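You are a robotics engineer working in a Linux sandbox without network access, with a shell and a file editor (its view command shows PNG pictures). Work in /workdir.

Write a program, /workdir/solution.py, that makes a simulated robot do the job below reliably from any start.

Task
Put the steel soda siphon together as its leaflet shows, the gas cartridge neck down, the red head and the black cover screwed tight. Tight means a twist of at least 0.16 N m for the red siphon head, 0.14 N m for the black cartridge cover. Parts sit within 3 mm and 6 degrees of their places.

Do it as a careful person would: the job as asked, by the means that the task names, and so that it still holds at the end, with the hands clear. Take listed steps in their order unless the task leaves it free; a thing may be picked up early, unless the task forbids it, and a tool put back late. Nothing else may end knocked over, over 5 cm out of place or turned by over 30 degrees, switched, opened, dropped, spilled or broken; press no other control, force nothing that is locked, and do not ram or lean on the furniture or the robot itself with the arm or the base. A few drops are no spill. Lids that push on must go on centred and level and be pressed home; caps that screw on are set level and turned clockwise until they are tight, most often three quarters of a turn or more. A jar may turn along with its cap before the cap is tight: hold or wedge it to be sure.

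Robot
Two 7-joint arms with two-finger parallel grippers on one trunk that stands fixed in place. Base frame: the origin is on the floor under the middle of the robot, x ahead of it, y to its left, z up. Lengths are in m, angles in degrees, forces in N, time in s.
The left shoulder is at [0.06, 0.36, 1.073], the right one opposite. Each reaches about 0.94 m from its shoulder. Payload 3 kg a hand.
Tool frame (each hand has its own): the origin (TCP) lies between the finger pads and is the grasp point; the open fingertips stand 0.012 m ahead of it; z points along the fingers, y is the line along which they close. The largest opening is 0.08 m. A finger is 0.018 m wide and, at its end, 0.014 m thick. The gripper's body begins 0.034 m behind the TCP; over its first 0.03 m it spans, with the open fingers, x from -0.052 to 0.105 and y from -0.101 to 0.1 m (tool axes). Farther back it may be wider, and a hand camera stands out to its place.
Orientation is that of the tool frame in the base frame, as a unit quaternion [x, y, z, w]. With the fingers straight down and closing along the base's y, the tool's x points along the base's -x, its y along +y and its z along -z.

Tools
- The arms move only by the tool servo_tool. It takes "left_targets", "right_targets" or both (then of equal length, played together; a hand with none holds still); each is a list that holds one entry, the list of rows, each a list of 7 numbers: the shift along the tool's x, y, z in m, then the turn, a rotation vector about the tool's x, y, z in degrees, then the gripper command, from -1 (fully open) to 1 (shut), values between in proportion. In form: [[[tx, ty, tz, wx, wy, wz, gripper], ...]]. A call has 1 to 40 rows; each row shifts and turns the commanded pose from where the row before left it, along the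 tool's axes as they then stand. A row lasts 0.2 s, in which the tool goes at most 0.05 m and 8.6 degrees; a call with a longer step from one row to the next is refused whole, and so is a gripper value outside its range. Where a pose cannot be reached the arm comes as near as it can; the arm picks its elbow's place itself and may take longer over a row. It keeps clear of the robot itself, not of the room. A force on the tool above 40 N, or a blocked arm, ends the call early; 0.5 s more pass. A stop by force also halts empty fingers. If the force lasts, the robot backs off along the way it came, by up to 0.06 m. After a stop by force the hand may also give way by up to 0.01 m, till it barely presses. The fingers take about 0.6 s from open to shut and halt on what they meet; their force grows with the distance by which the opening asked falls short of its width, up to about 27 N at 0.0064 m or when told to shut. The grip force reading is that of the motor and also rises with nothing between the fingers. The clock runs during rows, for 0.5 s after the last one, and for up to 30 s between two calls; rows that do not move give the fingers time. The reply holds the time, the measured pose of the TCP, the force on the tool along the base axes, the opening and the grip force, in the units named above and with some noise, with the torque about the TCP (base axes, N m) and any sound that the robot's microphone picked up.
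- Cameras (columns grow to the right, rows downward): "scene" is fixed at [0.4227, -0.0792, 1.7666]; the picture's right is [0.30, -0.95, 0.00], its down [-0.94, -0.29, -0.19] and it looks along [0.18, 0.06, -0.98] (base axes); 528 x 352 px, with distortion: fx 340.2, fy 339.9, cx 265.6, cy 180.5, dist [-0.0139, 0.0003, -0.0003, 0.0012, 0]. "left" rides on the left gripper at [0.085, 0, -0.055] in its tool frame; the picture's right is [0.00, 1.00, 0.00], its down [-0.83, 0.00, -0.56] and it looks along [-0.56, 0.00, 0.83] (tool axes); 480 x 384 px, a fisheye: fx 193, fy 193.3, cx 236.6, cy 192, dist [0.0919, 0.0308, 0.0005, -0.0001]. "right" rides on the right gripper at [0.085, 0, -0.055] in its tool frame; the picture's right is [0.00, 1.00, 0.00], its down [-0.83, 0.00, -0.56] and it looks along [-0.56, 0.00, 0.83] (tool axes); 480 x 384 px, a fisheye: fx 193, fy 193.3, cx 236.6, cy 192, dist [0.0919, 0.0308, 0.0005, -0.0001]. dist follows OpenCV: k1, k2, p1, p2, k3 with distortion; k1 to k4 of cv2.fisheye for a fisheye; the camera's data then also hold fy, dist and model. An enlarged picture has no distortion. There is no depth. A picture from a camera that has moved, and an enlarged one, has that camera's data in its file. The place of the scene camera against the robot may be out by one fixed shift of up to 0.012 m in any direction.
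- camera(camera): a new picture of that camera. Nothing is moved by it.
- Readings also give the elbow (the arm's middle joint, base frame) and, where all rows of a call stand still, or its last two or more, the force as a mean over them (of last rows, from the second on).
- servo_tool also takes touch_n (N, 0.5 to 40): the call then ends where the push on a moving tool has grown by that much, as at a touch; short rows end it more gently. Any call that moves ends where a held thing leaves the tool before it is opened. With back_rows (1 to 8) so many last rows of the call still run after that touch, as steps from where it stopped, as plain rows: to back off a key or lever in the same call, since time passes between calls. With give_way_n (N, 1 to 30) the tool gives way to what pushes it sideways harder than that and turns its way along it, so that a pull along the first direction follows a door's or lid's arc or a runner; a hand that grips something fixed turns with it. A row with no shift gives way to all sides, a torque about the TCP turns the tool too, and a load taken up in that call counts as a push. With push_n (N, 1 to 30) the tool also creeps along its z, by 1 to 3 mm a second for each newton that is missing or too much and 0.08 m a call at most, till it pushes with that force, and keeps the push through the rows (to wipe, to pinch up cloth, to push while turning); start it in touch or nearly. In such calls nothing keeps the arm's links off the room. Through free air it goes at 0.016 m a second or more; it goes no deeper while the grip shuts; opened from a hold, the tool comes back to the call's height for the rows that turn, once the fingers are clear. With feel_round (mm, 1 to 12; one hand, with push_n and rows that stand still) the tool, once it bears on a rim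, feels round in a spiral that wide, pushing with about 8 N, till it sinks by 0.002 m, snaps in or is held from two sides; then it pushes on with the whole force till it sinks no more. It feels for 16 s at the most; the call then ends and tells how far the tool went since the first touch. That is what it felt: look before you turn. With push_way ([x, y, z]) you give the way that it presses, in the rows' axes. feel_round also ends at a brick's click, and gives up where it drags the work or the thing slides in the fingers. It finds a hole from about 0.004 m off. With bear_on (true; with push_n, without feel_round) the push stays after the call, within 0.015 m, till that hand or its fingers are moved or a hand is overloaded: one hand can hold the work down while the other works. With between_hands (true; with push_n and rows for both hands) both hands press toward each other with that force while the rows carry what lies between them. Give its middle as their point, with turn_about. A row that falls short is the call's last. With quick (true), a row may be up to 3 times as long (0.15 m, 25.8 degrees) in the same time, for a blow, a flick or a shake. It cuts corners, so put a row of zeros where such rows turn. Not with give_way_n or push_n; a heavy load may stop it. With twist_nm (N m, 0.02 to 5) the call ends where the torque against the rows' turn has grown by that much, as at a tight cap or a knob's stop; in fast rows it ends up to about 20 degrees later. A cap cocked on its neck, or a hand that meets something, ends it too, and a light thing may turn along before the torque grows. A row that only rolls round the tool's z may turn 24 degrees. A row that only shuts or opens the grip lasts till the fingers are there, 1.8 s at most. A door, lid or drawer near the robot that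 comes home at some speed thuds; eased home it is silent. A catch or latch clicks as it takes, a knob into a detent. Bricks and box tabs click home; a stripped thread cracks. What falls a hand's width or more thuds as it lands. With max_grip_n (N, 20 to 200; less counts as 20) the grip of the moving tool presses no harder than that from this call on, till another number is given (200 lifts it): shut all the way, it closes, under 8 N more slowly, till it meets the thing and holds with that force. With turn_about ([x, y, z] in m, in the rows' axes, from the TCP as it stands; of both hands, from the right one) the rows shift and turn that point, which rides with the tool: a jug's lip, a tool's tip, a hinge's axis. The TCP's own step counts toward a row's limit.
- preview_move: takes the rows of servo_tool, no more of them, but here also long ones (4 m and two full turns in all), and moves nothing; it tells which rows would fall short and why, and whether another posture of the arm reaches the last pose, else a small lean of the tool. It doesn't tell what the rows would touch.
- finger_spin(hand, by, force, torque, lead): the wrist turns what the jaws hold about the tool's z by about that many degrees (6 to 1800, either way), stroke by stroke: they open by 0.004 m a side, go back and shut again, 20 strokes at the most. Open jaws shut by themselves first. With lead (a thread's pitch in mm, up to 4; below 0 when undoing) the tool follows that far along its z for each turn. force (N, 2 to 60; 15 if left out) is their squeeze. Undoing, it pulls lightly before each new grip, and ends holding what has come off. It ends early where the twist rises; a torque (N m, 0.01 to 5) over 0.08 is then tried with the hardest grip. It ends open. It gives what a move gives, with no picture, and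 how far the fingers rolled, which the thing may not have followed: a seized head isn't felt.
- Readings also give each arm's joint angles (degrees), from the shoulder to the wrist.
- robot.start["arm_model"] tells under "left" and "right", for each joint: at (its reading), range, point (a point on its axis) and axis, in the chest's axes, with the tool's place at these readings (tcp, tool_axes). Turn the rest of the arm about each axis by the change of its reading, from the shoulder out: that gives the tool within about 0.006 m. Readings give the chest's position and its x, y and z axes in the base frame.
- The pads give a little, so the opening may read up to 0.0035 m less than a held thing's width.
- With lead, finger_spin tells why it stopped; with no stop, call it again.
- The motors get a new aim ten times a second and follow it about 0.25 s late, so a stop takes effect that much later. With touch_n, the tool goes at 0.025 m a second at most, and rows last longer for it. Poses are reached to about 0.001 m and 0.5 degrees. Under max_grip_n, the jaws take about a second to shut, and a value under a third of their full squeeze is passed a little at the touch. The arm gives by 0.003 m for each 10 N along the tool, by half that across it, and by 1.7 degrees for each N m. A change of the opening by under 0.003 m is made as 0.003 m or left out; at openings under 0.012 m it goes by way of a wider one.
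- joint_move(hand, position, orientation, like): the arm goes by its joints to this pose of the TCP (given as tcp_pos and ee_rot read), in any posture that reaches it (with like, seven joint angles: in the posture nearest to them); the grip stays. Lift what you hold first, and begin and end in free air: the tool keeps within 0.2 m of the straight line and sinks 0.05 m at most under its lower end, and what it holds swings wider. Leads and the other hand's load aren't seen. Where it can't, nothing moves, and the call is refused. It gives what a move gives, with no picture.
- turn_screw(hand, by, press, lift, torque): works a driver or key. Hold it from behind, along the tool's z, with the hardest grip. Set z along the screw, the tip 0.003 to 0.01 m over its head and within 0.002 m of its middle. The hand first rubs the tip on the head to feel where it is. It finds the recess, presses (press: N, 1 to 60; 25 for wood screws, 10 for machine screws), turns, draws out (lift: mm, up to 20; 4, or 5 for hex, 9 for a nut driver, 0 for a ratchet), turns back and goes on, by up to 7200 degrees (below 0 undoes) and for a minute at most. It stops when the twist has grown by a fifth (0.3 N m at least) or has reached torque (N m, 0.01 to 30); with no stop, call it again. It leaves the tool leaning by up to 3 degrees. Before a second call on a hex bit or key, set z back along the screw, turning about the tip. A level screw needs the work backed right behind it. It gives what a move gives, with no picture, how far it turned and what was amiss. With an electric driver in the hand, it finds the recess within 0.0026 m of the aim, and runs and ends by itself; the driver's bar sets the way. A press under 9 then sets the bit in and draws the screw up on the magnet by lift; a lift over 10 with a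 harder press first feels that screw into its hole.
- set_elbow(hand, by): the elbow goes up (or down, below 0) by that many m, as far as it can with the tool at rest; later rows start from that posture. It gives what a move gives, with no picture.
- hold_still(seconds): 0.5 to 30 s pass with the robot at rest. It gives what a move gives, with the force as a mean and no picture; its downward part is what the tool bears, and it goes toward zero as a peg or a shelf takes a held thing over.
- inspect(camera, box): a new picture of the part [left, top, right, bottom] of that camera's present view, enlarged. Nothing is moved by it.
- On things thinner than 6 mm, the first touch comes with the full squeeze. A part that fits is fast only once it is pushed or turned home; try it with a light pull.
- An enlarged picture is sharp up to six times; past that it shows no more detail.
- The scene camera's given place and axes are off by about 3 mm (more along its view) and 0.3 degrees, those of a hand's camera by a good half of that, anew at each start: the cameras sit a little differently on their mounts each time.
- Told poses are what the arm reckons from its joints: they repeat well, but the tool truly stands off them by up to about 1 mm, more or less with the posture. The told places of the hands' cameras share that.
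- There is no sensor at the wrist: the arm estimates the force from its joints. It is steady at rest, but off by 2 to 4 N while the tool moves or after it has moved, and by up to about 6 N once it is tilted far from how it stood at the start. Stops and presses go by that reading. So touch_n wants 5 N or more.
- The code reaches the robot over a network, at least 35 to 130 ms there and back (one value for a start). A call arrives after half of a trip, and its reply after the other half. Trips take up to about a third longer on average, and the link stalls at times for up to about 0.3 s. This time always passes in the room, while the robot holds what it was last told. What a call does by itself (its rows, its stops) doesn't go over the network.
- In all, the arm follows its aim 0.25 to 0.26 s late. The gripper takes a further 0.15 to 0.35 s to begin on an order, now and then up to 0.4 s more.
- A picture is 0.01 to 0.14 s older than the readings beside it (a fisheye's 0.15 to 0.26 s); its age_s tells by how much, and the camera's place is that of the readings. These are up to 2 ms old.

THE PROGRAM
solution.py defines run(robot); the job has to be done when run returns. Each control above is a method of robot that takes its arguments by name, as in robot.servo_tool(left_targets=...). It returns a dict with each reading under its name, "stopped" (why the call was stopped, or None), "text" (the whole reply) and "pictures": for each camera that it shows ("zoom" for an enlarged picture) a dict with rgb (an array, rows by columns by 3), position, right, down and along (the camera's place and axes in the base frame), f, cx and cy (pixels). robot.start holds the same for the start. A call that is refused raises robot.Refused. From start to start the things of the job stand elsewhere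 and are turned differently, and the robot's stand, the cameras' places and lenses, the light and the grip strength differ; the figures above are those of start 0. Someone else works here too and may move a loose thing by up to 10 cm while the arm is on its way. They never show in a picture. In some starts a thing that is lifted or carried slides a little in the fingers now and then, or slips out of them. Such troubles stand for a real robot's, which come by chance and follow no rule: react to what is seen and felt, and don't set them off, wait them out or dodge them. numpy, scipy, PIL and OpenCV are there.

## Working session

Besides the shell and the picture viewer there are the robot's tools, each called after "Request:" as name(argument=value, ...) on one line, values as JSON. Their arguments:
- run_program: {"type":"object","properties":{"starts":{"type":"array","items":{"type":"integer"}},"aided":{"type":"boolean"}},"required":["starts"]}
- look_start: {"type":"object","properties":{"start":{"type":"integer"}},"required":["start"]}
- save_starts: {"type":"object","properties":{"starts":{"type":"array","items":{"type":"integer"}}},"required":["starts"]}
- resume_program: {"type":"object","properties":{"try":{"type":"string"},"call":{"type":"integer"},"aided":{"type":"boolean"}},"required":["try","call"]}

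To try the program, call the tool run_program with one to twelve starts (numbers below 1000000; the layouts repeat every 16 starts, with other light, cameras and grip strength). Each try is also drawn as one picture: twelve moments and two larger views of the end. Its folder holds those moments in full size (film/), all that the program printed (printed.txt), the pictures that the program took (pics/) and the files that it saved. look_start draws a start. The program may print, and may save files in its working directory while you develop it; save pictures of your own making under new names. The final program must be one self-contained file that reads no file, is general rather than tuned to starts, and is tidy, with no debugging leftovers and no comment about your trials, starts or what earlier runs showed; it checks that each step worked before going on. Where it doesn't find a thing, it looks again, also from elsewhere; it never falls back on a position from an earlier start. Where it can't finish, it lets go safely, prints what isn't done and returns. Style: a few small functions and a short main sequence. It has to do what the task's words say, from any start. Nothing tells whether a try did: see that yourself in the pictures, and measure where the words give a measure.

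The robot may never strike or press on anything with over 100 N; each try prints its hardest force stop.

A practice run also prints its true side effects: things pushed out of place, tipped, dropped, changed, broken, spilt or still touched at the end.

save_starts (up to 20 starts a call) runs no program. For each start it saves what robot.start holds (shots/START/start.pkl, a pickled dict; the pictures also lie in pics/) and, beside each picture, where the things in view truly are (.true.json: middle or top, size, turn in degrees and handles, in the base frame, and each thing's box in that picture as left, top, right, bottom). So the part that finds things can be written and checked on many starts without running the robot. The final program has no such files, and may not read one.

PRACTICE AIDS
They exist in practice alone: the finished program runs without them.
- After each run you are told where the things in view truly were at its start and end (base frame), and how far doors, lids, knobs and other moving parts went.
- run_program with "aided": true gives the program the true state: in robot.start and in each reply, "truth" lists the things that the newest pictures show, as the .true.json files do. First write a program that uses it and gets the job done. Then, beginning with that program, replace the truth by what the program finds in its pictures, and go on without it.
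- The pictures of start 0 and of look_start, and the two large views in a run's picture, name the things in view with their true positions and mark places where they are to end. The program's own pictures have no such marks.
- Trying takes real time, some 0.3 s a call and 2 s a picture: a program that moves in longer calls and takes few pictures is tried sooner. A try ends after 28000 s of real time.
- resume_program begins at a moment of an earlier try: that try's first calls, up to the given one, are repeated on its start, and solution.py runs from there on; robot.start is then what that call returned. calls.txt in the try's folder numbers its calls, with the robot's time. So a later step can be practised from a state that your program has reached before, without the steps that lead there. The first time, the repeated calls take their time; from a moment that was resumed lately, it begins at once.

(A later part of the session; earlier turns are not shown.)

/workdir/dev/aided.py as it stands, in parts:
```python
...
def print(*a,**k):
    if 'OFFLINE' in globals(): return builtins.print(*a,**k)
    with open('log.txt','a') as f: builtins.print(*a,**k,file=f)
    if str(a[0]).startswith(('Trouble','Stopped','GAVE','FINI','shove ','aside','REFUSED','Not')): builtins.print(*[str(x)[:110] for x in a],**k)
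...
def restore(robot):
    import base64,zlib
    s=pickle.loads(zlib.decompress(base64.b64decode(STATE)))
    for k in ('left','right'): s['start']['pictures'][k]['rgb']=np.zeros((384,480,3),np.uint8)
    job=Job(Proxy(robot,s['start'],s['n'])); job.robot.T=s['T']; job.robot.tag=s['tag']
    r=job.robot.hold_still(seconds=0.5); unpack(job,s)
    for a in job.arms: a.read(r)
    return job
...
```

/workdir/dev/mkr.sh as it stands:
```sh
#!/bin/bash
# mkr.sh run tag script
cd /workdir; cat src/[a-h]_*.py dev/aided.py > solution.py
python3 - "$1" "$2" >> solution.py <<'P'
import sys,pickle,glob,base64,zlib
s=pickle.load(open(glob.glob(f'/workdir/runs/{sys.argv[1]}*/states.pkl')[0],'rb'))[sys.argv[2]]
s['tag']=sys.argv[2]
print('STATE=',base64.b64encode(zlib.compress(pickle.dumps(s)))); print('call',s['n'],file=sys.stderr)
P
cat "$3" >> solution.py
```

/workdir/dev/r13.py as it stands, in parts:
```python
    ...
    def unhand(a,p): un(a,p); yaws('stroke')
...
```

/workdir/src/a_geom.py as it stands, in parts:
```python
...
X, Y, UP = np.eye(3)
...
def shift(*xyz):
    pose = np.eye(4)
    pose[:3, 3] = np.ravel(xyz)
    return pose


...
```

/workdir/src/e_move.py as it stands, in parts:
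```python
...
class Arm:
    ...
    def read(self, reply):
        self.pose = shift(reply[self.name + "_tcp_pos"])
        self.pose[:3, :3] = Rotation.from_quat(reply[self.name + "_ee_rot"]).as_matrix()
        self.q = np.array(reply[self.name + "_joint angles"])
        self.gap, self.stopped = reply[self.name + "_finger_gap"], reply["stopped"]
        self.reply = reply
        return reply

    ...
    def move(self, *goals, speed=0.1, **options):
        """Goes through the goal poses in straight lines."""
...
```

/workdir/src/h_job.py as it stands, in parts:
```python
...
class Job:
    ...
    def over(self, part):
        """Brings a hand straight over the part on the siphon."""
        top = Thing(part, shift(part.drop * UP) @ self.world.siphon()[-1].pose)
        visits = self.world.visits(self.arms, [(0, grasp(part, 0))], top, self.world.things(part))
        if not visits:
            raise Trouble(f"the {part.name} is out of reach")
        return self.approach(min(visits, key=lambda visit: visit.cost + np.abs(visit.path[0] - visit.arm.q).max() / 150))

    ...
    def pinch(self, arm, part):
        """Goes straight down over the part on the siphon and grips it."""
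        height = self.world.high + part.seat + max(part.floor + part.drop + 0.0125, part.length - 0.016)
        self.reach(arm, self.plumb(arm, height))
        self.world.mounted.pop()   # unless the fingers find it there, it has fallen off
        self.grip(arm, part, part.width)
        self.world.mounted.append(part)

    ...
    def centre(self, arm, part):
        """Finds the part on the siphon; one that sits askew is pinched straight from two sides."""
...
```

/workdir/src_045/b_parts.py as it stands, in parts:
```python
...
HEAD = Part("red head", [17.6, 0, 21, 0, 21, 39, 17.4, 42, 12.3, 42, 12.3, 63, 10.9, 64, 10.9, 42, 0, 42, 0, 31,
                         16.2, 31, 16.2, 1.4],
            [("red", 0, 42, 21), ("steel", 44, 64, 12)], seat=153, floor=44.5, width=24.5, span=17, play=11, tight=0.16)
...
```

View /workdir/dev/a.png

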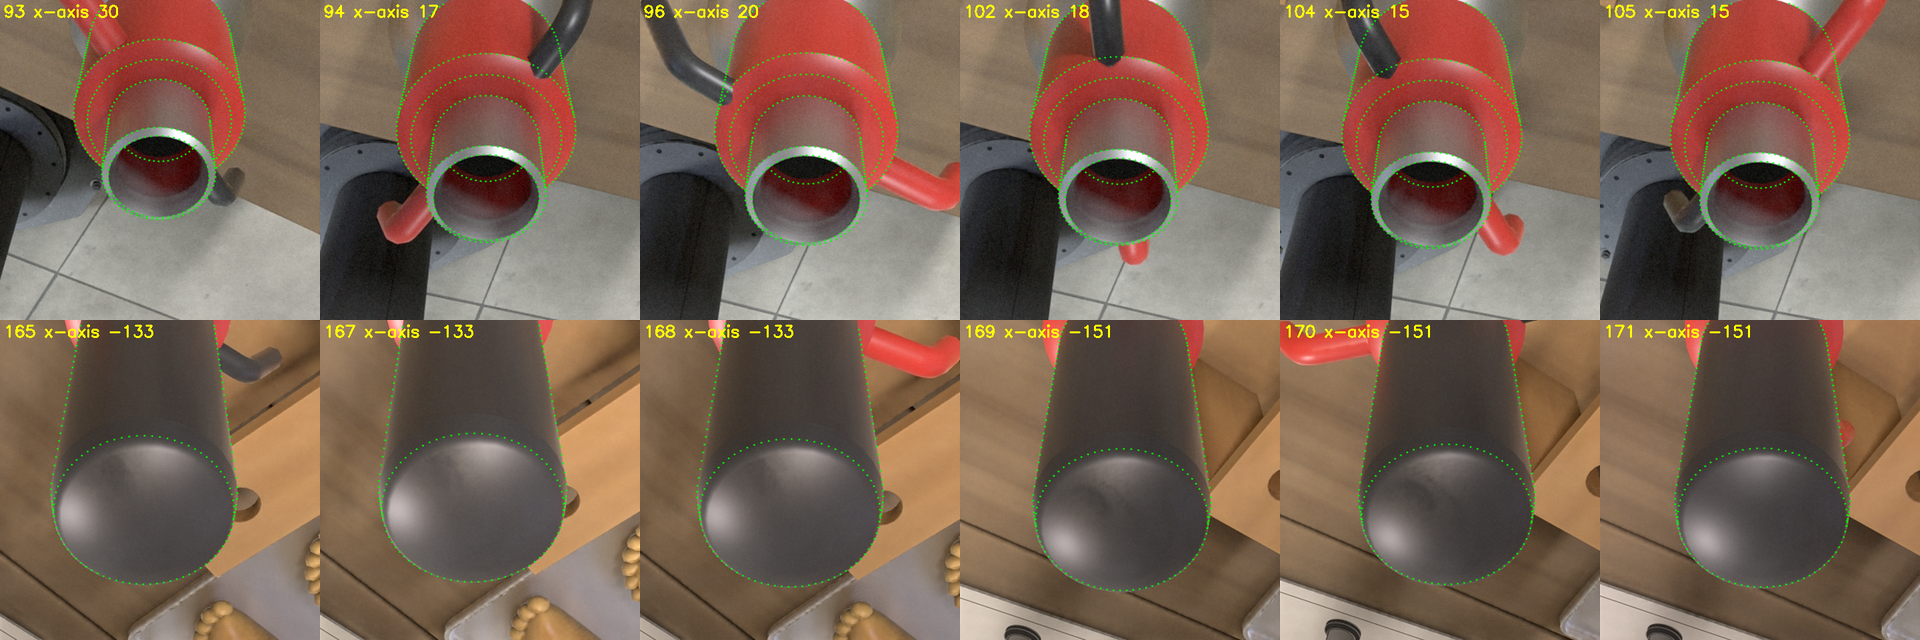

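```bash
cd /workdir; for f in runs/04[3-8]_*/log.txt runs/050_*/log.txt; do awk -v f=${f:5:11} '/set at/{s=$3" "$4" "$5" "$6} /@set (red|black)/{p=$2; getline; if ($1=="top") print f,p,s,"->",$0}' $f; done | sed 's/[][]/ /g' | awk '{print $0}' | awk '{n=NF; if ($(n-1)<-3 || $(n-1)>3) print; else k++} END{print k" normal"}'; sed -n '222,240p' runs/050_start87/calls.txt | tr '\n' ';'
cat > dev/r14.py <<'EOF'
def run(robot):
    job=restore(robot); r=job.robot; arm=job.arms[1]
    def show(tag):
        r.camera(camera=arm.name); T=r.T; builtins.print(tag,*[f"{n[-5:]} {T[n]['centre']} {T[n]['yaw']} {T[n]['tilt']};" for n in ('steel siphon flask','siphon gasket','red siphon head')],arm.reply[arm.name+'_force'])
    show('released')
    for _ in range(3): arm.read(r.hold_still(seconds=2)); show('wait')
    arm=job.over(HEAD); show('over'); job.centre(arm,HEAD); job.pinch(arm,HEAD); show('pinched')
    arm.move(shift(0.015*UP)@arm.pose,speed=0.02); show('pulled')
    arm.move(shift(-0.012*UP)@arm.pose,speed=0.02,touch_n=7); show('down'); job.unhand(arm,HEAD); show('open')
EOF
dev/mkr.sh 050_start87 "set red head" dev/r14.py
```

```text
050_start87 red 9.1  -0.75 0.05  True ->   top 0.6   -2.28   0.6  -10.3   0.3
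67 normal
222 326.4 s joint_move;223 327.9 s servo_tool;224 329.0 s hold_still;225 329.1 s inspect;226 330.6 s servo_tool;227 332.2 s servo_tool;228 333.3 s hold_still;229 333.4 s inspect;230 334.9 s servo_tool;231 337.6 s servo_tool;232 338.8 s servo_tool;233 340.8 s servo_tool;234 342.0 s servo_tool;235 343.6 s joint_move;236 344.4 s servo_tool;237 345.2 s servo_tool;238 346.8 s servo_tool;239 347.9 s hold_still;240 348.0 s inspect;call 233
```

Request:
resume_program(try="050_start87", call=233, aided=true)

```text
start 87: the program ran to its end; ended at 368 s after 25 calls; force stops 0; side effects: none; picture: runs/051_start87/film.png
truly, at the start (base frame, m): steel siphon flask middle [0.688, -0.073, 0.822], turned 82.0 degrees; white level sleeve middle [0.637, 0.112, 0.864], turned -94.0 degrees; blue riser tube middle [0.692, 0.108, 0.824], turned -94.0 degrees; siphon gasket middle [0.608, -0.209, 0.744], turned 41.0 degrees; brass gas valve middle [0.832, -0.033, 0.756], turned -166.0 degrees; gas cartridge middle [0.734, -0.248, 0.773], turned -114.0 degrees; red siphon head middle [0.542, 0.059, 0.76], turned -83.0 degrees; black cartridge cover middle [0.823, -0.123, 0.756], turned 144.0 degrees; tube holder middle [0.664, 0.11, 0.81], turned -94.0 degrees; empanada middle [0.647, 0.275, 0.759], turned -86.0 degrees; empanada middle [0.73, 0.275, 0.759], turned -93.0 degrees; baking tray middle [0.725, 0.275, 0.745], turned -90.0 degrees; empanada box left front ear middle [0.596, 0.442, 0.741], turned to -0.0 degrees (shut 90.0, open 0.0); empanada middle [0.813, 0.275, 0.759], turned -88.0 degrees; empanada box inner wall middle [0.725, 0.393, 0.741], turned to 0.0 degrees (shut 90.0, open 0.0); empanada box wall top middle [0.725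, 0.418, 0.741], turned to -0.0 degrees (shut 90.0, open 0.0)
truly, at the end (base frame, m): steel siphon flask middle [0.65, 0.009, 0.822], turned 83.0 degrees; white level sleeve middle [0.65, 0.009, 0.889], turned -128.0 degrees; blue riser tube middle [0.65, 0.009, 0.857], turned -116.0 degrees; siphon gasket middle [0.651, 0.009, 0.92], turned 34.0 degrees; brass gas valve middle [0.832, -0.033, 0.756], turned -166.0 degrees; gas cartridge middle [0.734, -0.248, 0.773], turned -114.0 degrees; red siphon head middle [0.651, 0.011, 0.934], turned -119.0 degrees; black cartridge cover middle [0.823, -0.123, 0.756], turned 144.0 degrees; tube holder middle [0.664, 0.11, 0.81], turned -94.0 degrees; cartridge holder middle [0.705, -0.165, 0.753], turned -90.0 degrees; empanada middle [0.647, 0.275, 0.759], turned -86.0 degrees; empanada middle [0.73, 0.275, 0.759], turned -93.0 degrees; baking tray middle [0.725, 0.275, 0.745], turned -90.0 degrees; soda siphon leaflet middle [1.01, -0.003, 0.873], turned -86.0 degrees; empanada middle [0.813, 0.275, 0.759], turned -88.0 degrees; empanada box left front ear middle [0.596, 0.442, 0.741], turned to -0.0 degrees (shut 90.0, open 0.0)
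truly, parts that move: empanada box left front ear turns from 90 (shut) to 0 (open) degrees: -0 at the start, -0 to -0 on the way, -0 at the end; empanada box inner wall turns from 90 (shut) to 0 (open) degrees: 0 at the start, 0 to 0 on the way, 0 at the end; empanada box wall top turns from 90 (shut) to 0 (open) degrees: -0 at the start, -0 to -0 on the way, -0 at the end; empanada box left side turns from 90 (shut) to 0 (open) degrees: 0 at the start, 0 to 0 on the way, 0 at the end; empanada box front wall turns from 90 (shut) to 0 (open) degrees: -0 at the start, -0 to -0 on the way, -0 at the end
released flask [0.649, 0.009, 0.822] 83.0 0; asket [0.65, 0.008, 0.92] 48.0 0;  head [0.65, 0.011, 0.925] -118.0 0; [-0.5, 0.8, -6.2]
wait flask [0.649, 0.009, 0.822] 83.0 0; asket [0.65, 0.008, 0.92] 48.0 0;  head [0.65, 0.011, 0.925] -118.0 0; [-0.5, 0.9, -6.1]
wait flask [0.649, 0.009, 0.822] 83.0 0; asket [0.65, 0.008, 0.92] 48.0 0;  head [0.65, 0.011, 0.925] -118.0 0; [-0.4, 0.8, -6.3]
wait flask [0.649, 0.009, 0.822] 83.0 0; asket [0.65, 0.008, 0.92] 48.0 0;  head [0.65, 0.011, 0.925] -118.0 0; [-0.4, 0.9, -6.3]
over flask [0.649, 0.009, 0.822] 83.0 0; asket [0.65, 0.008, 0.92] 48.0 0;  head [0.65, 0.011, 0.925] -118.0 0; [1.6, 0.3, -2.6]
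pinched flask [0.649, 0.009, 0.822] 83.0 0; asket [0.651, 0.009, 0.92] 48.0 0;  head [0.651, 0.011, 0.925] -118.0 0; [0.1, 1.7, 1.0]
pulled flask [0.649, 0.009, 0.822] 83.0 0; asket [0.651, 0.008, 0.92] 34.0 0;  head [0.651, 0.011, 0.94] -119.0 0; [0.6, 0.1, -4.3]
down flask [0.65, 0.009, 0.822] 83.0 0; asket [0.651, 0.009, 0.92] 34.0 0;  head [0.651, 0.011, 0.934] -119.0 0; [0.6, 0.0, -1.9]
open flask [0.65, 0.009, 0.822] 83.0 0; asket [0.651, 0.009, 0.92] 34.0 0;  head [0.651, 0.011, 0.934] -119.0 0; [1.2, 0.0, -1.7]
```

```bash
cd /workdir; ls; wc -l src/*; cat dev/dev.sh dev/final.sh; cat src/h_job.py
```

```text
dev
pics
runs
shots
solution.py
src
src_043
src_045
src_old1
src_old2
start0
  101 src/a_geom.py
  115 src/b_parts.py
  117 src/c_see.py
  146 src/d_arm.py
  114 src/e_move.py
  121 src/f_survey.py
  300 src/g_plan.py
  455 src/h_job.py
   17 src/i_main.py
 1486 total
#!/bin/bash
cd /workdir; cat src/[a-i]_*.py dev/aided.py dev/m5.py > solution.py; python3 -c "import ast;ast.parse(open('solution.py').read())"
#!/bin/bash
cd /workdir; cat src/[a-i]_*.py | grep -v '#DEV' > solution.py; python3 -c "import ast;ast.parse(open('solution.py').read())"; wc -l solution.py


# ---------------------------------------------------------------- the job

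Lookout = namedtuple("Lookout", "arm q view")
LOOKOUTS = (0.45, 0.86, 0.2), (0.82, 0.48, 0.25), (0.42, 0.7, 0.18), (0.86, 0.56, 0.3)   # ahead, ahead, aside
PUSH = 24        # the force with which a part is pressed down while it is turned
THREAD = 1020    # the least turn with which the head and the cover get to the end of their threads


class Job:
    """The robot's work: looking, moving and the steps of the leaflet."""

    def __init__(self, robot):
        self.robot = robot
        self.arms = left, right = Arm(robot, "left"), Arm(robot, "right")
        left.other, right.other = right, left
        self.world = World(self.arms)
        self.to_do, self.surveys = list(ORDER), 0

    # moving about

    def rise(self, arm):
        high = lifted(arm.pose, arm.spheres(), self.world.ceiling())
        if high[2, 3] - arm.pose[2, 3] > 0.01:
            arm.move(high, speed=0.08)

    def travel(self, arm, q):
        """Takes the arm up and over everything on the table to the posture q."""
        self.rise(arm)
        layer = Block(shift(0.9, 0, 0), (0.44, 0.6, self.world.ceiling() - 0.01))
        arm.travel(q, [layer, self.world.clutter, *arm.other.blocks(arm.other.q)])

    def park(self, arm):
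        if arm.away_from(arm.rest):
            self.travel(arm, arm.rest)

    def approach(self, visit):
        """Brings the open hand to where it looks at the thing."""
        self.park(visit.arm.other)
        self.travel(visit.arm, visit.path[0])
        visit.arm.jaws(opening(visit.held.width))
        visit.arm.move(visit.way[2], speed=0.08)
        return visit.arm

    # looking

    def lookout(self, arm, x, y):
        eye, aim = np.array([x, 0.03 - y * arm.chain.inward, 1.14]), (0.71, 0.03 - 0.05 * arm.chain.inward, TABLE)
        poses = frame(eye, aim - eye) @ spins(20) @ turn(Y, 14) @ shift(-CAMERA[:3, 3])
        poses = lifted(poses, arm.spheres(), self.world.ceiling() + 0.02)
        paths, costs = arm.chain.follow(poses[:, None], arm.spheres(), [TOP, self.world.clutter, *arm.other.blocks(arm.other.q)])
        if costs.min() < np.inf:
            self.travel(arm, paths[costs.argmin(), 0])
        if not arm.held:
            arm.jaws(0.08)
        arm.read(self.robot.hold_still(seconds=0.5))
        return Lookout(arm, arm.q, View(self.robot.camera(camera=arm.name)["pictures"][arm.name], arm.offset, arm.gap))

    def peer(self, lookouts, points, known):
        """An enlarged picture of the points from the one of these lookouts where least is in the way."""
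        arm, q, _ = min(lookouts, key=lambda at: at.view.hidden(points, known).mean() + 0.15 * at.arm.away_from(at.q))
        if arm.away_from(q):
            self.travel(arm, q)
        return arm.look(points, 0.02)

    def find(self, survey, lookouts, part, known):
        """The first of the survey's candidates that enlarged pictures bear out."""
        marks = CAPPED if part is FLASK and HEAD in self.world.mounted else part.marks
        for pose in survey.candidates(part, marks):
            if part is HOLDER:
                return pose
            things = self.world.group(part, pose)
            views = [self.peer(lookouts[k::2], outline(things[:1]), known) for k in (0, 1)]
            pose, support = settle(views, things, 5, known)
            print("  find", part.name, lying(pose), pose[:2, 3], round(support, 2))  #DEV
            if support > 0.5:
                return pose

    def survey(self):
        """Finds the flask, the holder and the loose parts, each time from other lookouts."""
        world, held = self.world, [arm.held.part for arm in self.arms if arm.held]
        arms = sorted(self.arms, key=lambda arm: abs(arm.pose[1, 3]))
        *ahead, aside = LOOKOUTS[self.surveys % len(LOOKOUTS)]
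        lookouts = [self.lookout(arm, max(x, 0.6) if arm.held else x, aside) for x in ahead for arm in arms]
        self.surveys += 1
        survey, known = Survey([at.view for at in lookouts], [at.arm.load(at.view.tool) for at in lookouts]), []
        for part in (HOLDER, SLEEVE, TUBE, FLASK, HEAD, COVER, VALVE, GASKET, CARTRIDGE):
            if part not in (HOLDER, FLASK, *self.to_do) or part in held:
                continue
            if (pose := self.find(survey, lookouts, part, known)) is not None:
                world.places[part] = pose
                if part in world.mounted:   # it has not stayed on the siphon
                    world.mounted.remove(part)
                    world.high = 0
                known += world.group(part, pose)
                survey.strike(known if part not in (HOLDER, SLEEVE, TUBE) else [])
            elif part in (HOLDER, FLASK):
                raise Trouble(f"the {part.name} is not to be seen")
        world.clutter = Clutter(survey)
        surveyed(self, survey)  #DEV

    def see_load(self, arm):
        """Looks how the part sits in the hand."""
        view = arm.look(outline(arm.load(arm.pose)), 0.008)
        part, pose, width = arm.held
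        squeezed = view.tool @ np.diag([1, (arm.gap + 0.0007) / width if part is GASKET else 1, 1, 1])
        guesses = [(0 * X, 2, 0.3), (0 * X, 3, 4), (0 * X, 7, 12)] + [(0.011 * way, 4, 5) for way in (X, -X, UP, -UP)]
        fits = [fit(view, [Thing(part, squeezed @ shift(slid) @ pose)], view.tool, (slide, 0.4, slide, 0.5, swing, 0.5))
                for slid, slide, swing in guesses]
        (seen,), support = next(found for found in fits if found[1] > max(other[1] for other in fits) - 0.04)
        print("  load", np.round([f[1] for f in fits], 2), round(angle(seen.pose[:3, 2], (view.tool @ pose)[:3, 2]), 1), (middle(seen) - middle(arm.load(view.tool)[0])) @ view.tool[:3, :3] * 1000)  #DEV
        if support < (0.38 if part is GASKET else 0.45) or not arm.spans(width):
            raise Trouble(f"the {part.name} does not sit in the hand as it should")
        x, _, z, origin = (inverse(view.tool) @ seen.pose)[:3].T
        arm.held = Hold(part, frame(origin, z, x), width)

    def summit(self):
        """The siphon without the cartridge, which may lean a little, and its uppermost stretch."""
        siphon = [thing for thing in self.world.siphon() if thing.part is not CARTRIDGE]
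        top, depth = outline(siphon)[:, 2].max() - TABLE, 0.05 if VALVE in self.world.mounted else 0.035
        return siphon, rod(top - depth, top, 0.018)._replace(pose=siphon[0].pose @ shift(0, 0, top - depth / 2))

    def vantage(self, arm):
        """The nearest pose from which the camera looks past its load at the top of the siphon."""
        world, summit = self.world, self.summit()[1]
        points = np.vstack([apply(summit.pose, 0.012 * spins(20)[:, :3, 0] + summit.half), summit.corners()])
        moves = list(itertools.product(*[np.arange(-0.12, 0.121, 0.04)] * 2, (0, 0.04), (0, 20, 40)))
        poses = np.array([shift(step) @ arm.pose @ turn(Y, np.copysign(tilt, leaning(arm.held))) for *step, tilt in moves])
        costs = 0.1 * arm.chain.follow(poses[:, None], arm.spheres(), world.room(arm, world.things()), arm.q[None])[1]
        costs += np.linalg.norm(moves * np.array([1, 1, 1, 0.003]), axis=1) + world.exposed(poses[:, :3, 3]) / 2
        costs += 0.2 * world.whim * world.chance.random(len(costs))
        for k in np.flatnonzero(costs < np.inf):
            view = View(arm.lens.lens, arm.offset, arm.gap, poses[k])
            ray = summit.pose[:3, 3] - view.eye
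            costs[k] += (3 * view.hidden(points, arm.load(poses[k])).mean() + 4 * (ray @ ray) / max(-ray[2], 0.001)
                         + (angle(ray, view.pose[:3, 2]) / 60) ** 4)
        print("  vantage", np.array(moves[costs.argmin()]), round(costs.min(), 2))  #DEV
        return poses[costs.argmin()] if costs.min() < np.inf else arm.pose

    def see_siphon(self, arm):
        """Looks where the siphon stands, in this arm's own reckoning; returns how far that is from where it was."""
        (siphon, summit), before = self.summit(), self.world.places[FLASK]
        view = arm.look(summit.corners(), 0.01)
        others = arm.load(view.tool) + self.world.siphon()[len(siphon):]
        seen, support = fit(view, siphon, summit.pose, (4, 4, 0.7, 0.01, 0.01, 0.01), others)
        print("  siphon", round(support, 2), (seen[0].pose - siphon[0].pose)[:3, 3] * 1000)  #DEV
        if support < 0.3:
            raise Trouble("the siphon is not where it was")
        self.world.places[FLASK] = shift(*(arm.pose @ inverse(view.tool) @ seen[0].pose)[:2, 3], TABLE)
        return (self.world.places[FLASK] - before)[:3, 3]

    # taking and setting down

    def grip(self, arm, part, width):
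        arm.jaws(0, max_grip_n=20 if part is GASKET else 200)
        print("  gap", arm.gap, arm.reply[arm.name + "_gripper_force"])  #DEV
        if not arm.spans(width):
            raise Trouble(f"the fingers did not close on the {part.name}")

    def reach(self, arm, pose):
        """Feels its way from the look to a grasp pose."""
        arm.move(pose @ shift(0, 0, -0.035), pose, speed=0.025, touch_n=8)
        if np.linalg.norm(arm.pose[:3, 3] - pose[:3, 3]) > 0.004:
            raise Trouble("the fingers met something on the way")

    def take(self, visit):
        """Goes to a resting thing, looks at it closely and grips it."""
        arm, part, pose = self.approach(visit), visit.held.part, visit.way[3]
        if part in self.world.mounted or part is FLASK:
            pose = shift(self.see_siphon(arm)) @ pose
        elif part is not HOLDER:
            thing = Thing(part, self.world.places.pop(part))
            view = arm.look(outline([thing]))
            seen, support = settle([view], [thing], 4, self.world.things())
            print("  close", round(support, 2), (seen - thing.pose)[:3, 3] * 1000)  #DEV
            if support < 0.45 or seen[:3, 2] @ thing.pose[:3, 2] < 0:
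                raise Trouble(f"the {part.name} is not where it was")
            pose = shift(arm.pose[:3, 3] - view.tool[:3, 3]) @ seen @ inverse(thing.pose) @ pose
        self.reach(arm, pose)
        self.grip(arm, part, visit.held.width)
        return arm

    def pick(self, visit):
        arm = self.take(visit)
        arm.held = visit.held
        arm.move(shift(0.02 * UP) @ arm.pose, speed=0.04)
        arm.move(*self.world.getaway(arm), speed=0.07)
        self.see_load(arm)
        return arm

    def lower(self, arm, pose):
        """Feels its way down to just below the pose; returns how far above it the hand has stopped."""
        start = arm.pose[2, 3] - pose[2, 3]
        for height in np.linspace(start, -0.004, int(start / 0.06) + 2)[1:]:
            arm.move(shift(height * UP) @ pose, speed=0.02, touch_n=7)
            if arm.stopped:
                break
        return arm.pose[2, 3] - pose[2, 3]

    def release(self, arm, width):
        arm.jaws(opening(width))
        arm.held = None
        arm.move(arm.pose @ shift(0, 0, -BACK), speed=0.05)

    def put_down(self, arm):
        """Lays the held part on the table, if it can where it is easily taken up again."""
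        part, options = arm.held.part, []
        for visit, rest in self.world.rests(arm, arm.held):
            onward = self.world.direct(rest)
            options.append((visit.cost + (onward.cost if onward else 20), visit, rest))
            if cheapest(options)[0] < 0.4 * len(options):
                break
        if not options:
            raise Trouble(f"no room to lay the {part.name} down")
        cost, visit, rest = cheapest(options)
        print("  put down", middle(rest), rest.pose[:3, 2], round(cost, 2))  #DEV
        self.travel(arm, visit.path[-1])
        arm.move(shift(0.025 * UP) @ visit.way[3], speed=0.06)
        self.lower(arm, arm.aligned(rest.pose))
        self.release(arm, arm.held.width)
        self.world.places[part] = rest.pose

    def shove(self, mover, tracks):
        """Carries the flask or the holder low over the table along one of the tracks; tells whether it could."""
        world = self.world
        if not (plan := world.carry(mover, tracks)):
            return False
        visit, track = plan
        print("shove", mover.name, visit.arm.name, round(leaning(visit.held)), track[1], track[2], round(visit.cost, 2))  #DEV
        arm = self.take(visit)
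        start = arm.pose
        try:
            arm.move(*[shift(point) @ start for point in track], speed=0.04)
        finally:
            step = (arm.pose - start)[:3, 3] * [1, 1, 0]
            world.places[mover] = shift(step) @ world.places[mover]
            world.borrowed += step * (mover is HOLDER)
            if arm.spans(visit.held.width):
                self.lower(arm, shift(step) @ start)
        self.release(arm, visit.held.width)
        return True

    def put_back(self):
        """Returns the holder to its place, if it had to make room."""
        world = self.world
        if np.linalg.norm(world.borrowed) > 0.03:
            self.shove(HOLDER, world.tracks(HOLDER, -np.outer([1, 0.85, 0.7], world.borrowed)))

    def fetch(self, part):
        """Takes the part in a grasp in which it can be mounted; for that it may have to move things about first."""
        world = self.world
        for _ in range(7):
            thing = Thing(part, world.places[part])
            if visit := world.direct(thing):
                print("fetch", part.name, visit.arm.name, "lean", round(leaning(visit.held)), round(visit.cost, 2))  #DEV
                return self.pick(visit)
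            if not (visit := world.aside(thing)) and any(
                    self.shove(mover, world.shoves(mover, hope)) for hope in (True, False) for mover in (FLASK, HOLDER)):
                continue
            if not (visit := visit or world.aside(*world.neighbours(thing))):
                break
            print("aside", visit.held.part.name, visit.arm.name, round(leaning(visit.held)), visit.held.width, round(visit.cost, 2))  #DEV
            self.put_down(self.pick(visit))
        raise Trouble(f"no way to take the {part.name}")

    # the leaflet's steps

    def place(self, arm):
        """Sets the held part on the siphon."""
        part, world = arm.held.part, self.world
        if not (mountable(arm.held) and (visit := world.delivery(arm, arm.held, arm.q))):
            self.put_down(arm)
            raise Trouble(f"the {part.name} has to be taken afresh")
        self.park(arm.other)
        self.travel(arm, visit.path[-1])
        start = arm.pose
        arm.move(self.vantage(arm), speed=0.08)
        self.see_siphon(arm)
        above = outline(world.siphon())[:, 2].max() - TABLE - part.seat + 0.012
        arm.move(start, speed=0.08)
        arm.move(arm.aligned(shift(above * UP) @ world.seat(part).pose), speed=0.05)
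        self.see_load(arm)
        pose = arm.aligned(world.seat(part).pose)
        arm.move(shift((above - 0.005) * UP) @ pose, speed=0.02)
        high = self.lower(arm, shift(part.drop * UP) @ pose)
        print("  set at", round(high * 1000, 1), (arm.pose - pose)[:2, 3] * 1000, bool(arm.stopped))  #DEV
        if not -0.003 - part.drop < high < part.play - part.drop + 0.002:
            raise Trouble(f"the {part.name} does not go in")
        self.release(arm, part.width)
        world.mounted.append(part)
        world.high = max(high, 0)

    def over(self, part):
        """Brings a hand straight over the part on the siphon."""
        top = Thing(part, shift(part.drop * UP) @ self.world.siphon()[-1].pose)
        visits = self.world.visits(self.arms, [(0, grasp(part, 0))], top, self.world.things(part))
        if not visits:
            raise Trouble(f"the {part.name} is out of reach")
        return self.approach(min(visits, key=lambda visit: visit.cost + np.abs(visit.path[0] - visit.arm.q).max() / 150))

    def plumb(self, arm, height):
        """The pose with the tool straight down over the siphon, at this height over the table."""
        return frame(self.world.places[FLASK][:3, 3] + height * UP, -UP, arm.pose[:3, 0])

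    def see_top(self, arm):
        """Looks where the part that was set last stands, and how high; tells whether it sits level."""
        world = self.world
        part, pose = thing = world.siphon()[-1]
        view = arm.look(apply(pose, np.outer([max(part.length - 0.04, 0), part.length], UP)), part.radius + 0.01)
        (seen,), support = fit(view, [thing], shift(middle(thing)), (4, 4, 2.5, 0.7, 0.7, 0.01), world.things(part))
        top = apply(arm.pose @ inverse(view.tool) @ seen.pose, np.array([[0, 0, part.length]]))[0]
        print("  top", round(support, 2), (top - apply(pose, np.array([[0, 0, part.length]]))[0]) * 1000, round(angle(seen.pose[:3, 2], UP), 1))  #DEV
        if support > 0.4:
            world.places[FLASK] = shift(*top[:2], TABLE)
            world.high = float(np.clip(top[2] - part.length - part.seat - TABLE, 0, part.play))
        return support > 0.4

    def pinch(self, arm, part):
        """Goes straight down over the part on the siphon and grips it."""
        height = self.world.high + part.seat + max(part.floor + part.drop + 0.0125, part.length - 0.016)
        self.reach(arm, self.plumb(arm, height))
        self.world.mounted.pop()   # unless the fingers find it there, it has fallen off
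        self.grip(arm, part, part.width)
        self.world.mounted.append(part)

    def unhand(self, arm, part):
        arm.jaws(opening(part.width))
        arm.move(self.plumb(arm, self.world.high + part.seat + part.length + BACK), speed=0.05)

    def centre(self, arm, part):
        """Finds the part on the siphon; one that sits askew is pinched straight from two sides."""
        if self.see_top(arm):
            return
        self.see_siphon(arm)
        for _ in range(2):
            arm.servo([[0, 0, 0, 0, 0, 15 * np.sign(np.subtract(*arm.spare_turn()))]] * 6)
            self.pinch(arm, part)
            self.unhand(arm, part)
        if not self.see_top(arm):
            raise Trouble(f"the {part.name} sits askew")

    def screw(self, arm, part):
        """Turns the part clockwise stroke by stroke, pressing down so that the flask stays still, till it is tight.

        The arm's torque reading is rough, so one stop proves nothing: it takes several in a row, at the thread's end.
        """
        stops = turned = 0
        for twist in [0.28] * 11 + [part.tight + 0.05] * 5:
            arm.servo([[0, 0, 0, 0, 0, -18]] * int(max(arm.spare_turn()[1] - 25, 18) / 18))
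            self.centre(arm, part)
            self.pinch(arm, part)
            arm.push(PUSH)
            spare = arm.spare_turn()[0]
            start = arm.pose[2, 3]  #DEV
            arm.servo([[0, 0, 0, 0, 0, 9]] * int(min(spare - 20, 290) / 9), push_n=PUSH, twist_nm=twist)
            print("  stroke", round(spare - arm.spare_turn()[0]), round((start - arm.pose[2, 3]) * 1000, 1), arm.reply[arm.name + "_torque"][2], bool(arm.stopped))  #DEV
            turned += spare - arm.spare_turn()[0]
            stops = stops + 1 if arm.stopped and "torque grew" in arm.stopped else 0
            arm.push(1)
            self.unhand(arm, part)
            if stops >= (3 if turned > THREAD else 6):
                return
        raise Trouble(f"the {part.name} does not get tight")

    def press(self, arm, part):
        """Presses the part home with the fingertips, and feels whether it sits at its height."""
        world = self.world
        for _ in range(3):
            self.centre(arm, part)
            home = self.plumb(arm, part.seat + part.length + 0.012)
            arm.move(shift((world.high + 0.012) * UP) @ home, speed=0.05)
            arm.jaws(part.span)
            self.lower(arm, home)
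            for force in (15, 28, 30):
                arm.push(force)
                world.high = arm.pose[2, 3] - home[2, 3]
                print("  press", force, round(world.high * 1000, 1), arm.reply[arm.name + "_force"])  #DEV
                if force > 15 and world.high < 0.002:
                    break
            arm.push(1)
            arm.move(shift((world.high + 0.02) * UP) @ home, speed=0.05)
            self.unhand(arm, part)
            if abs(world.high) < 0.0028:
                world.high = 0
                return
            if world.high < 0:
                world.high = 0
                raise Trouble(f"the {world.mounted.pop().name} is not on the siphon")
        raise Trouble(f"the {part.name} stands {1000 * world.high:.0f} mm too high")

    def mount(self):
        """The next step of the leaflet."""
        world, part, holding = self.world, self.to_do[0], [arm for arm in self.arms if arm.held]
        if holding or part in world.places:
            self.place(holding[0] if holding else self.fetch(part))
            checkpoint(self, "set " + part.name)  #DEV
        elif part not in world.mounted:   # not on the table: it may have dropped into its place
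            world.mounted.append(part)
        arm = self.over(part)
        if part.tight:
            self.screw(arm, part)
        self.press(arm, part)
        self.to_do.pop(0)

    # trouble

    def steady(self, arm):
        """After a step that went wrong: sees what the hand still holds, and takes it clear."""
        arm.read(self.robot.hold_still(seconds=0.5))
        if arm.held and not arm.spans(arm.held.width):
            arm.held = None
        if not arm.held and arm.pose[2, 3] < self.world.ceiling() + 0.02:
            arm.jaws(min(arm.gap + 0.016, 0.08) if arm.grip > -1 else 0.08)
            arm.move(arm.pose @ shift(0, 0, -0.04), speed=0.04, touch_n=15)
        self.rise(arm)

    def persist(self, step):
        """Does a step; where it goes wrong, looks over the table again and tries in another way."""
        for attempt in range(8):
            self.world.whim = 0.5 * attempt
            try:
                if attempt:
                    for arm in self.arms:
                        self.steady(arm)
                    self.survey()
                for arm in self.arms:
                    if arm.held and (attempt % 3 == 0 or arm.held.part is not self.to_do[0]):
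                        self.put_down(arm)
                return step()
            except Exception as trouble:
                print("Trouble:", last := trouble)
                backtrace(trouble)  #DEV
        raise Trouble(last)

    def prepare(self):
        """Finds everything, and stands the flask where there is room to work."""
        if not self.surveys:
            for arm in self.arms:
                arm.calibrate()
            self.survey()
        for part in ORDER:
            if part not in self.world.places:
                raise Trouble(f"the {part.name} is not to be seen")
        self.shove(FLASK, self.world.shoves(FLASK))

    def leave(self):
        """Lays down what the hands still hold and takes them clear."""
        for arm, step in itertools.product(self.arms, (self.steady, self.put_down, self.park)):
            try:
                if arm.held or step != self.put_down:
                    step(arm)
            except Exception as trouble:
                print(f"Not done: the {arm.name} hand is not clear ({trouble})")
                backtrace(trouble)  #DEV
```

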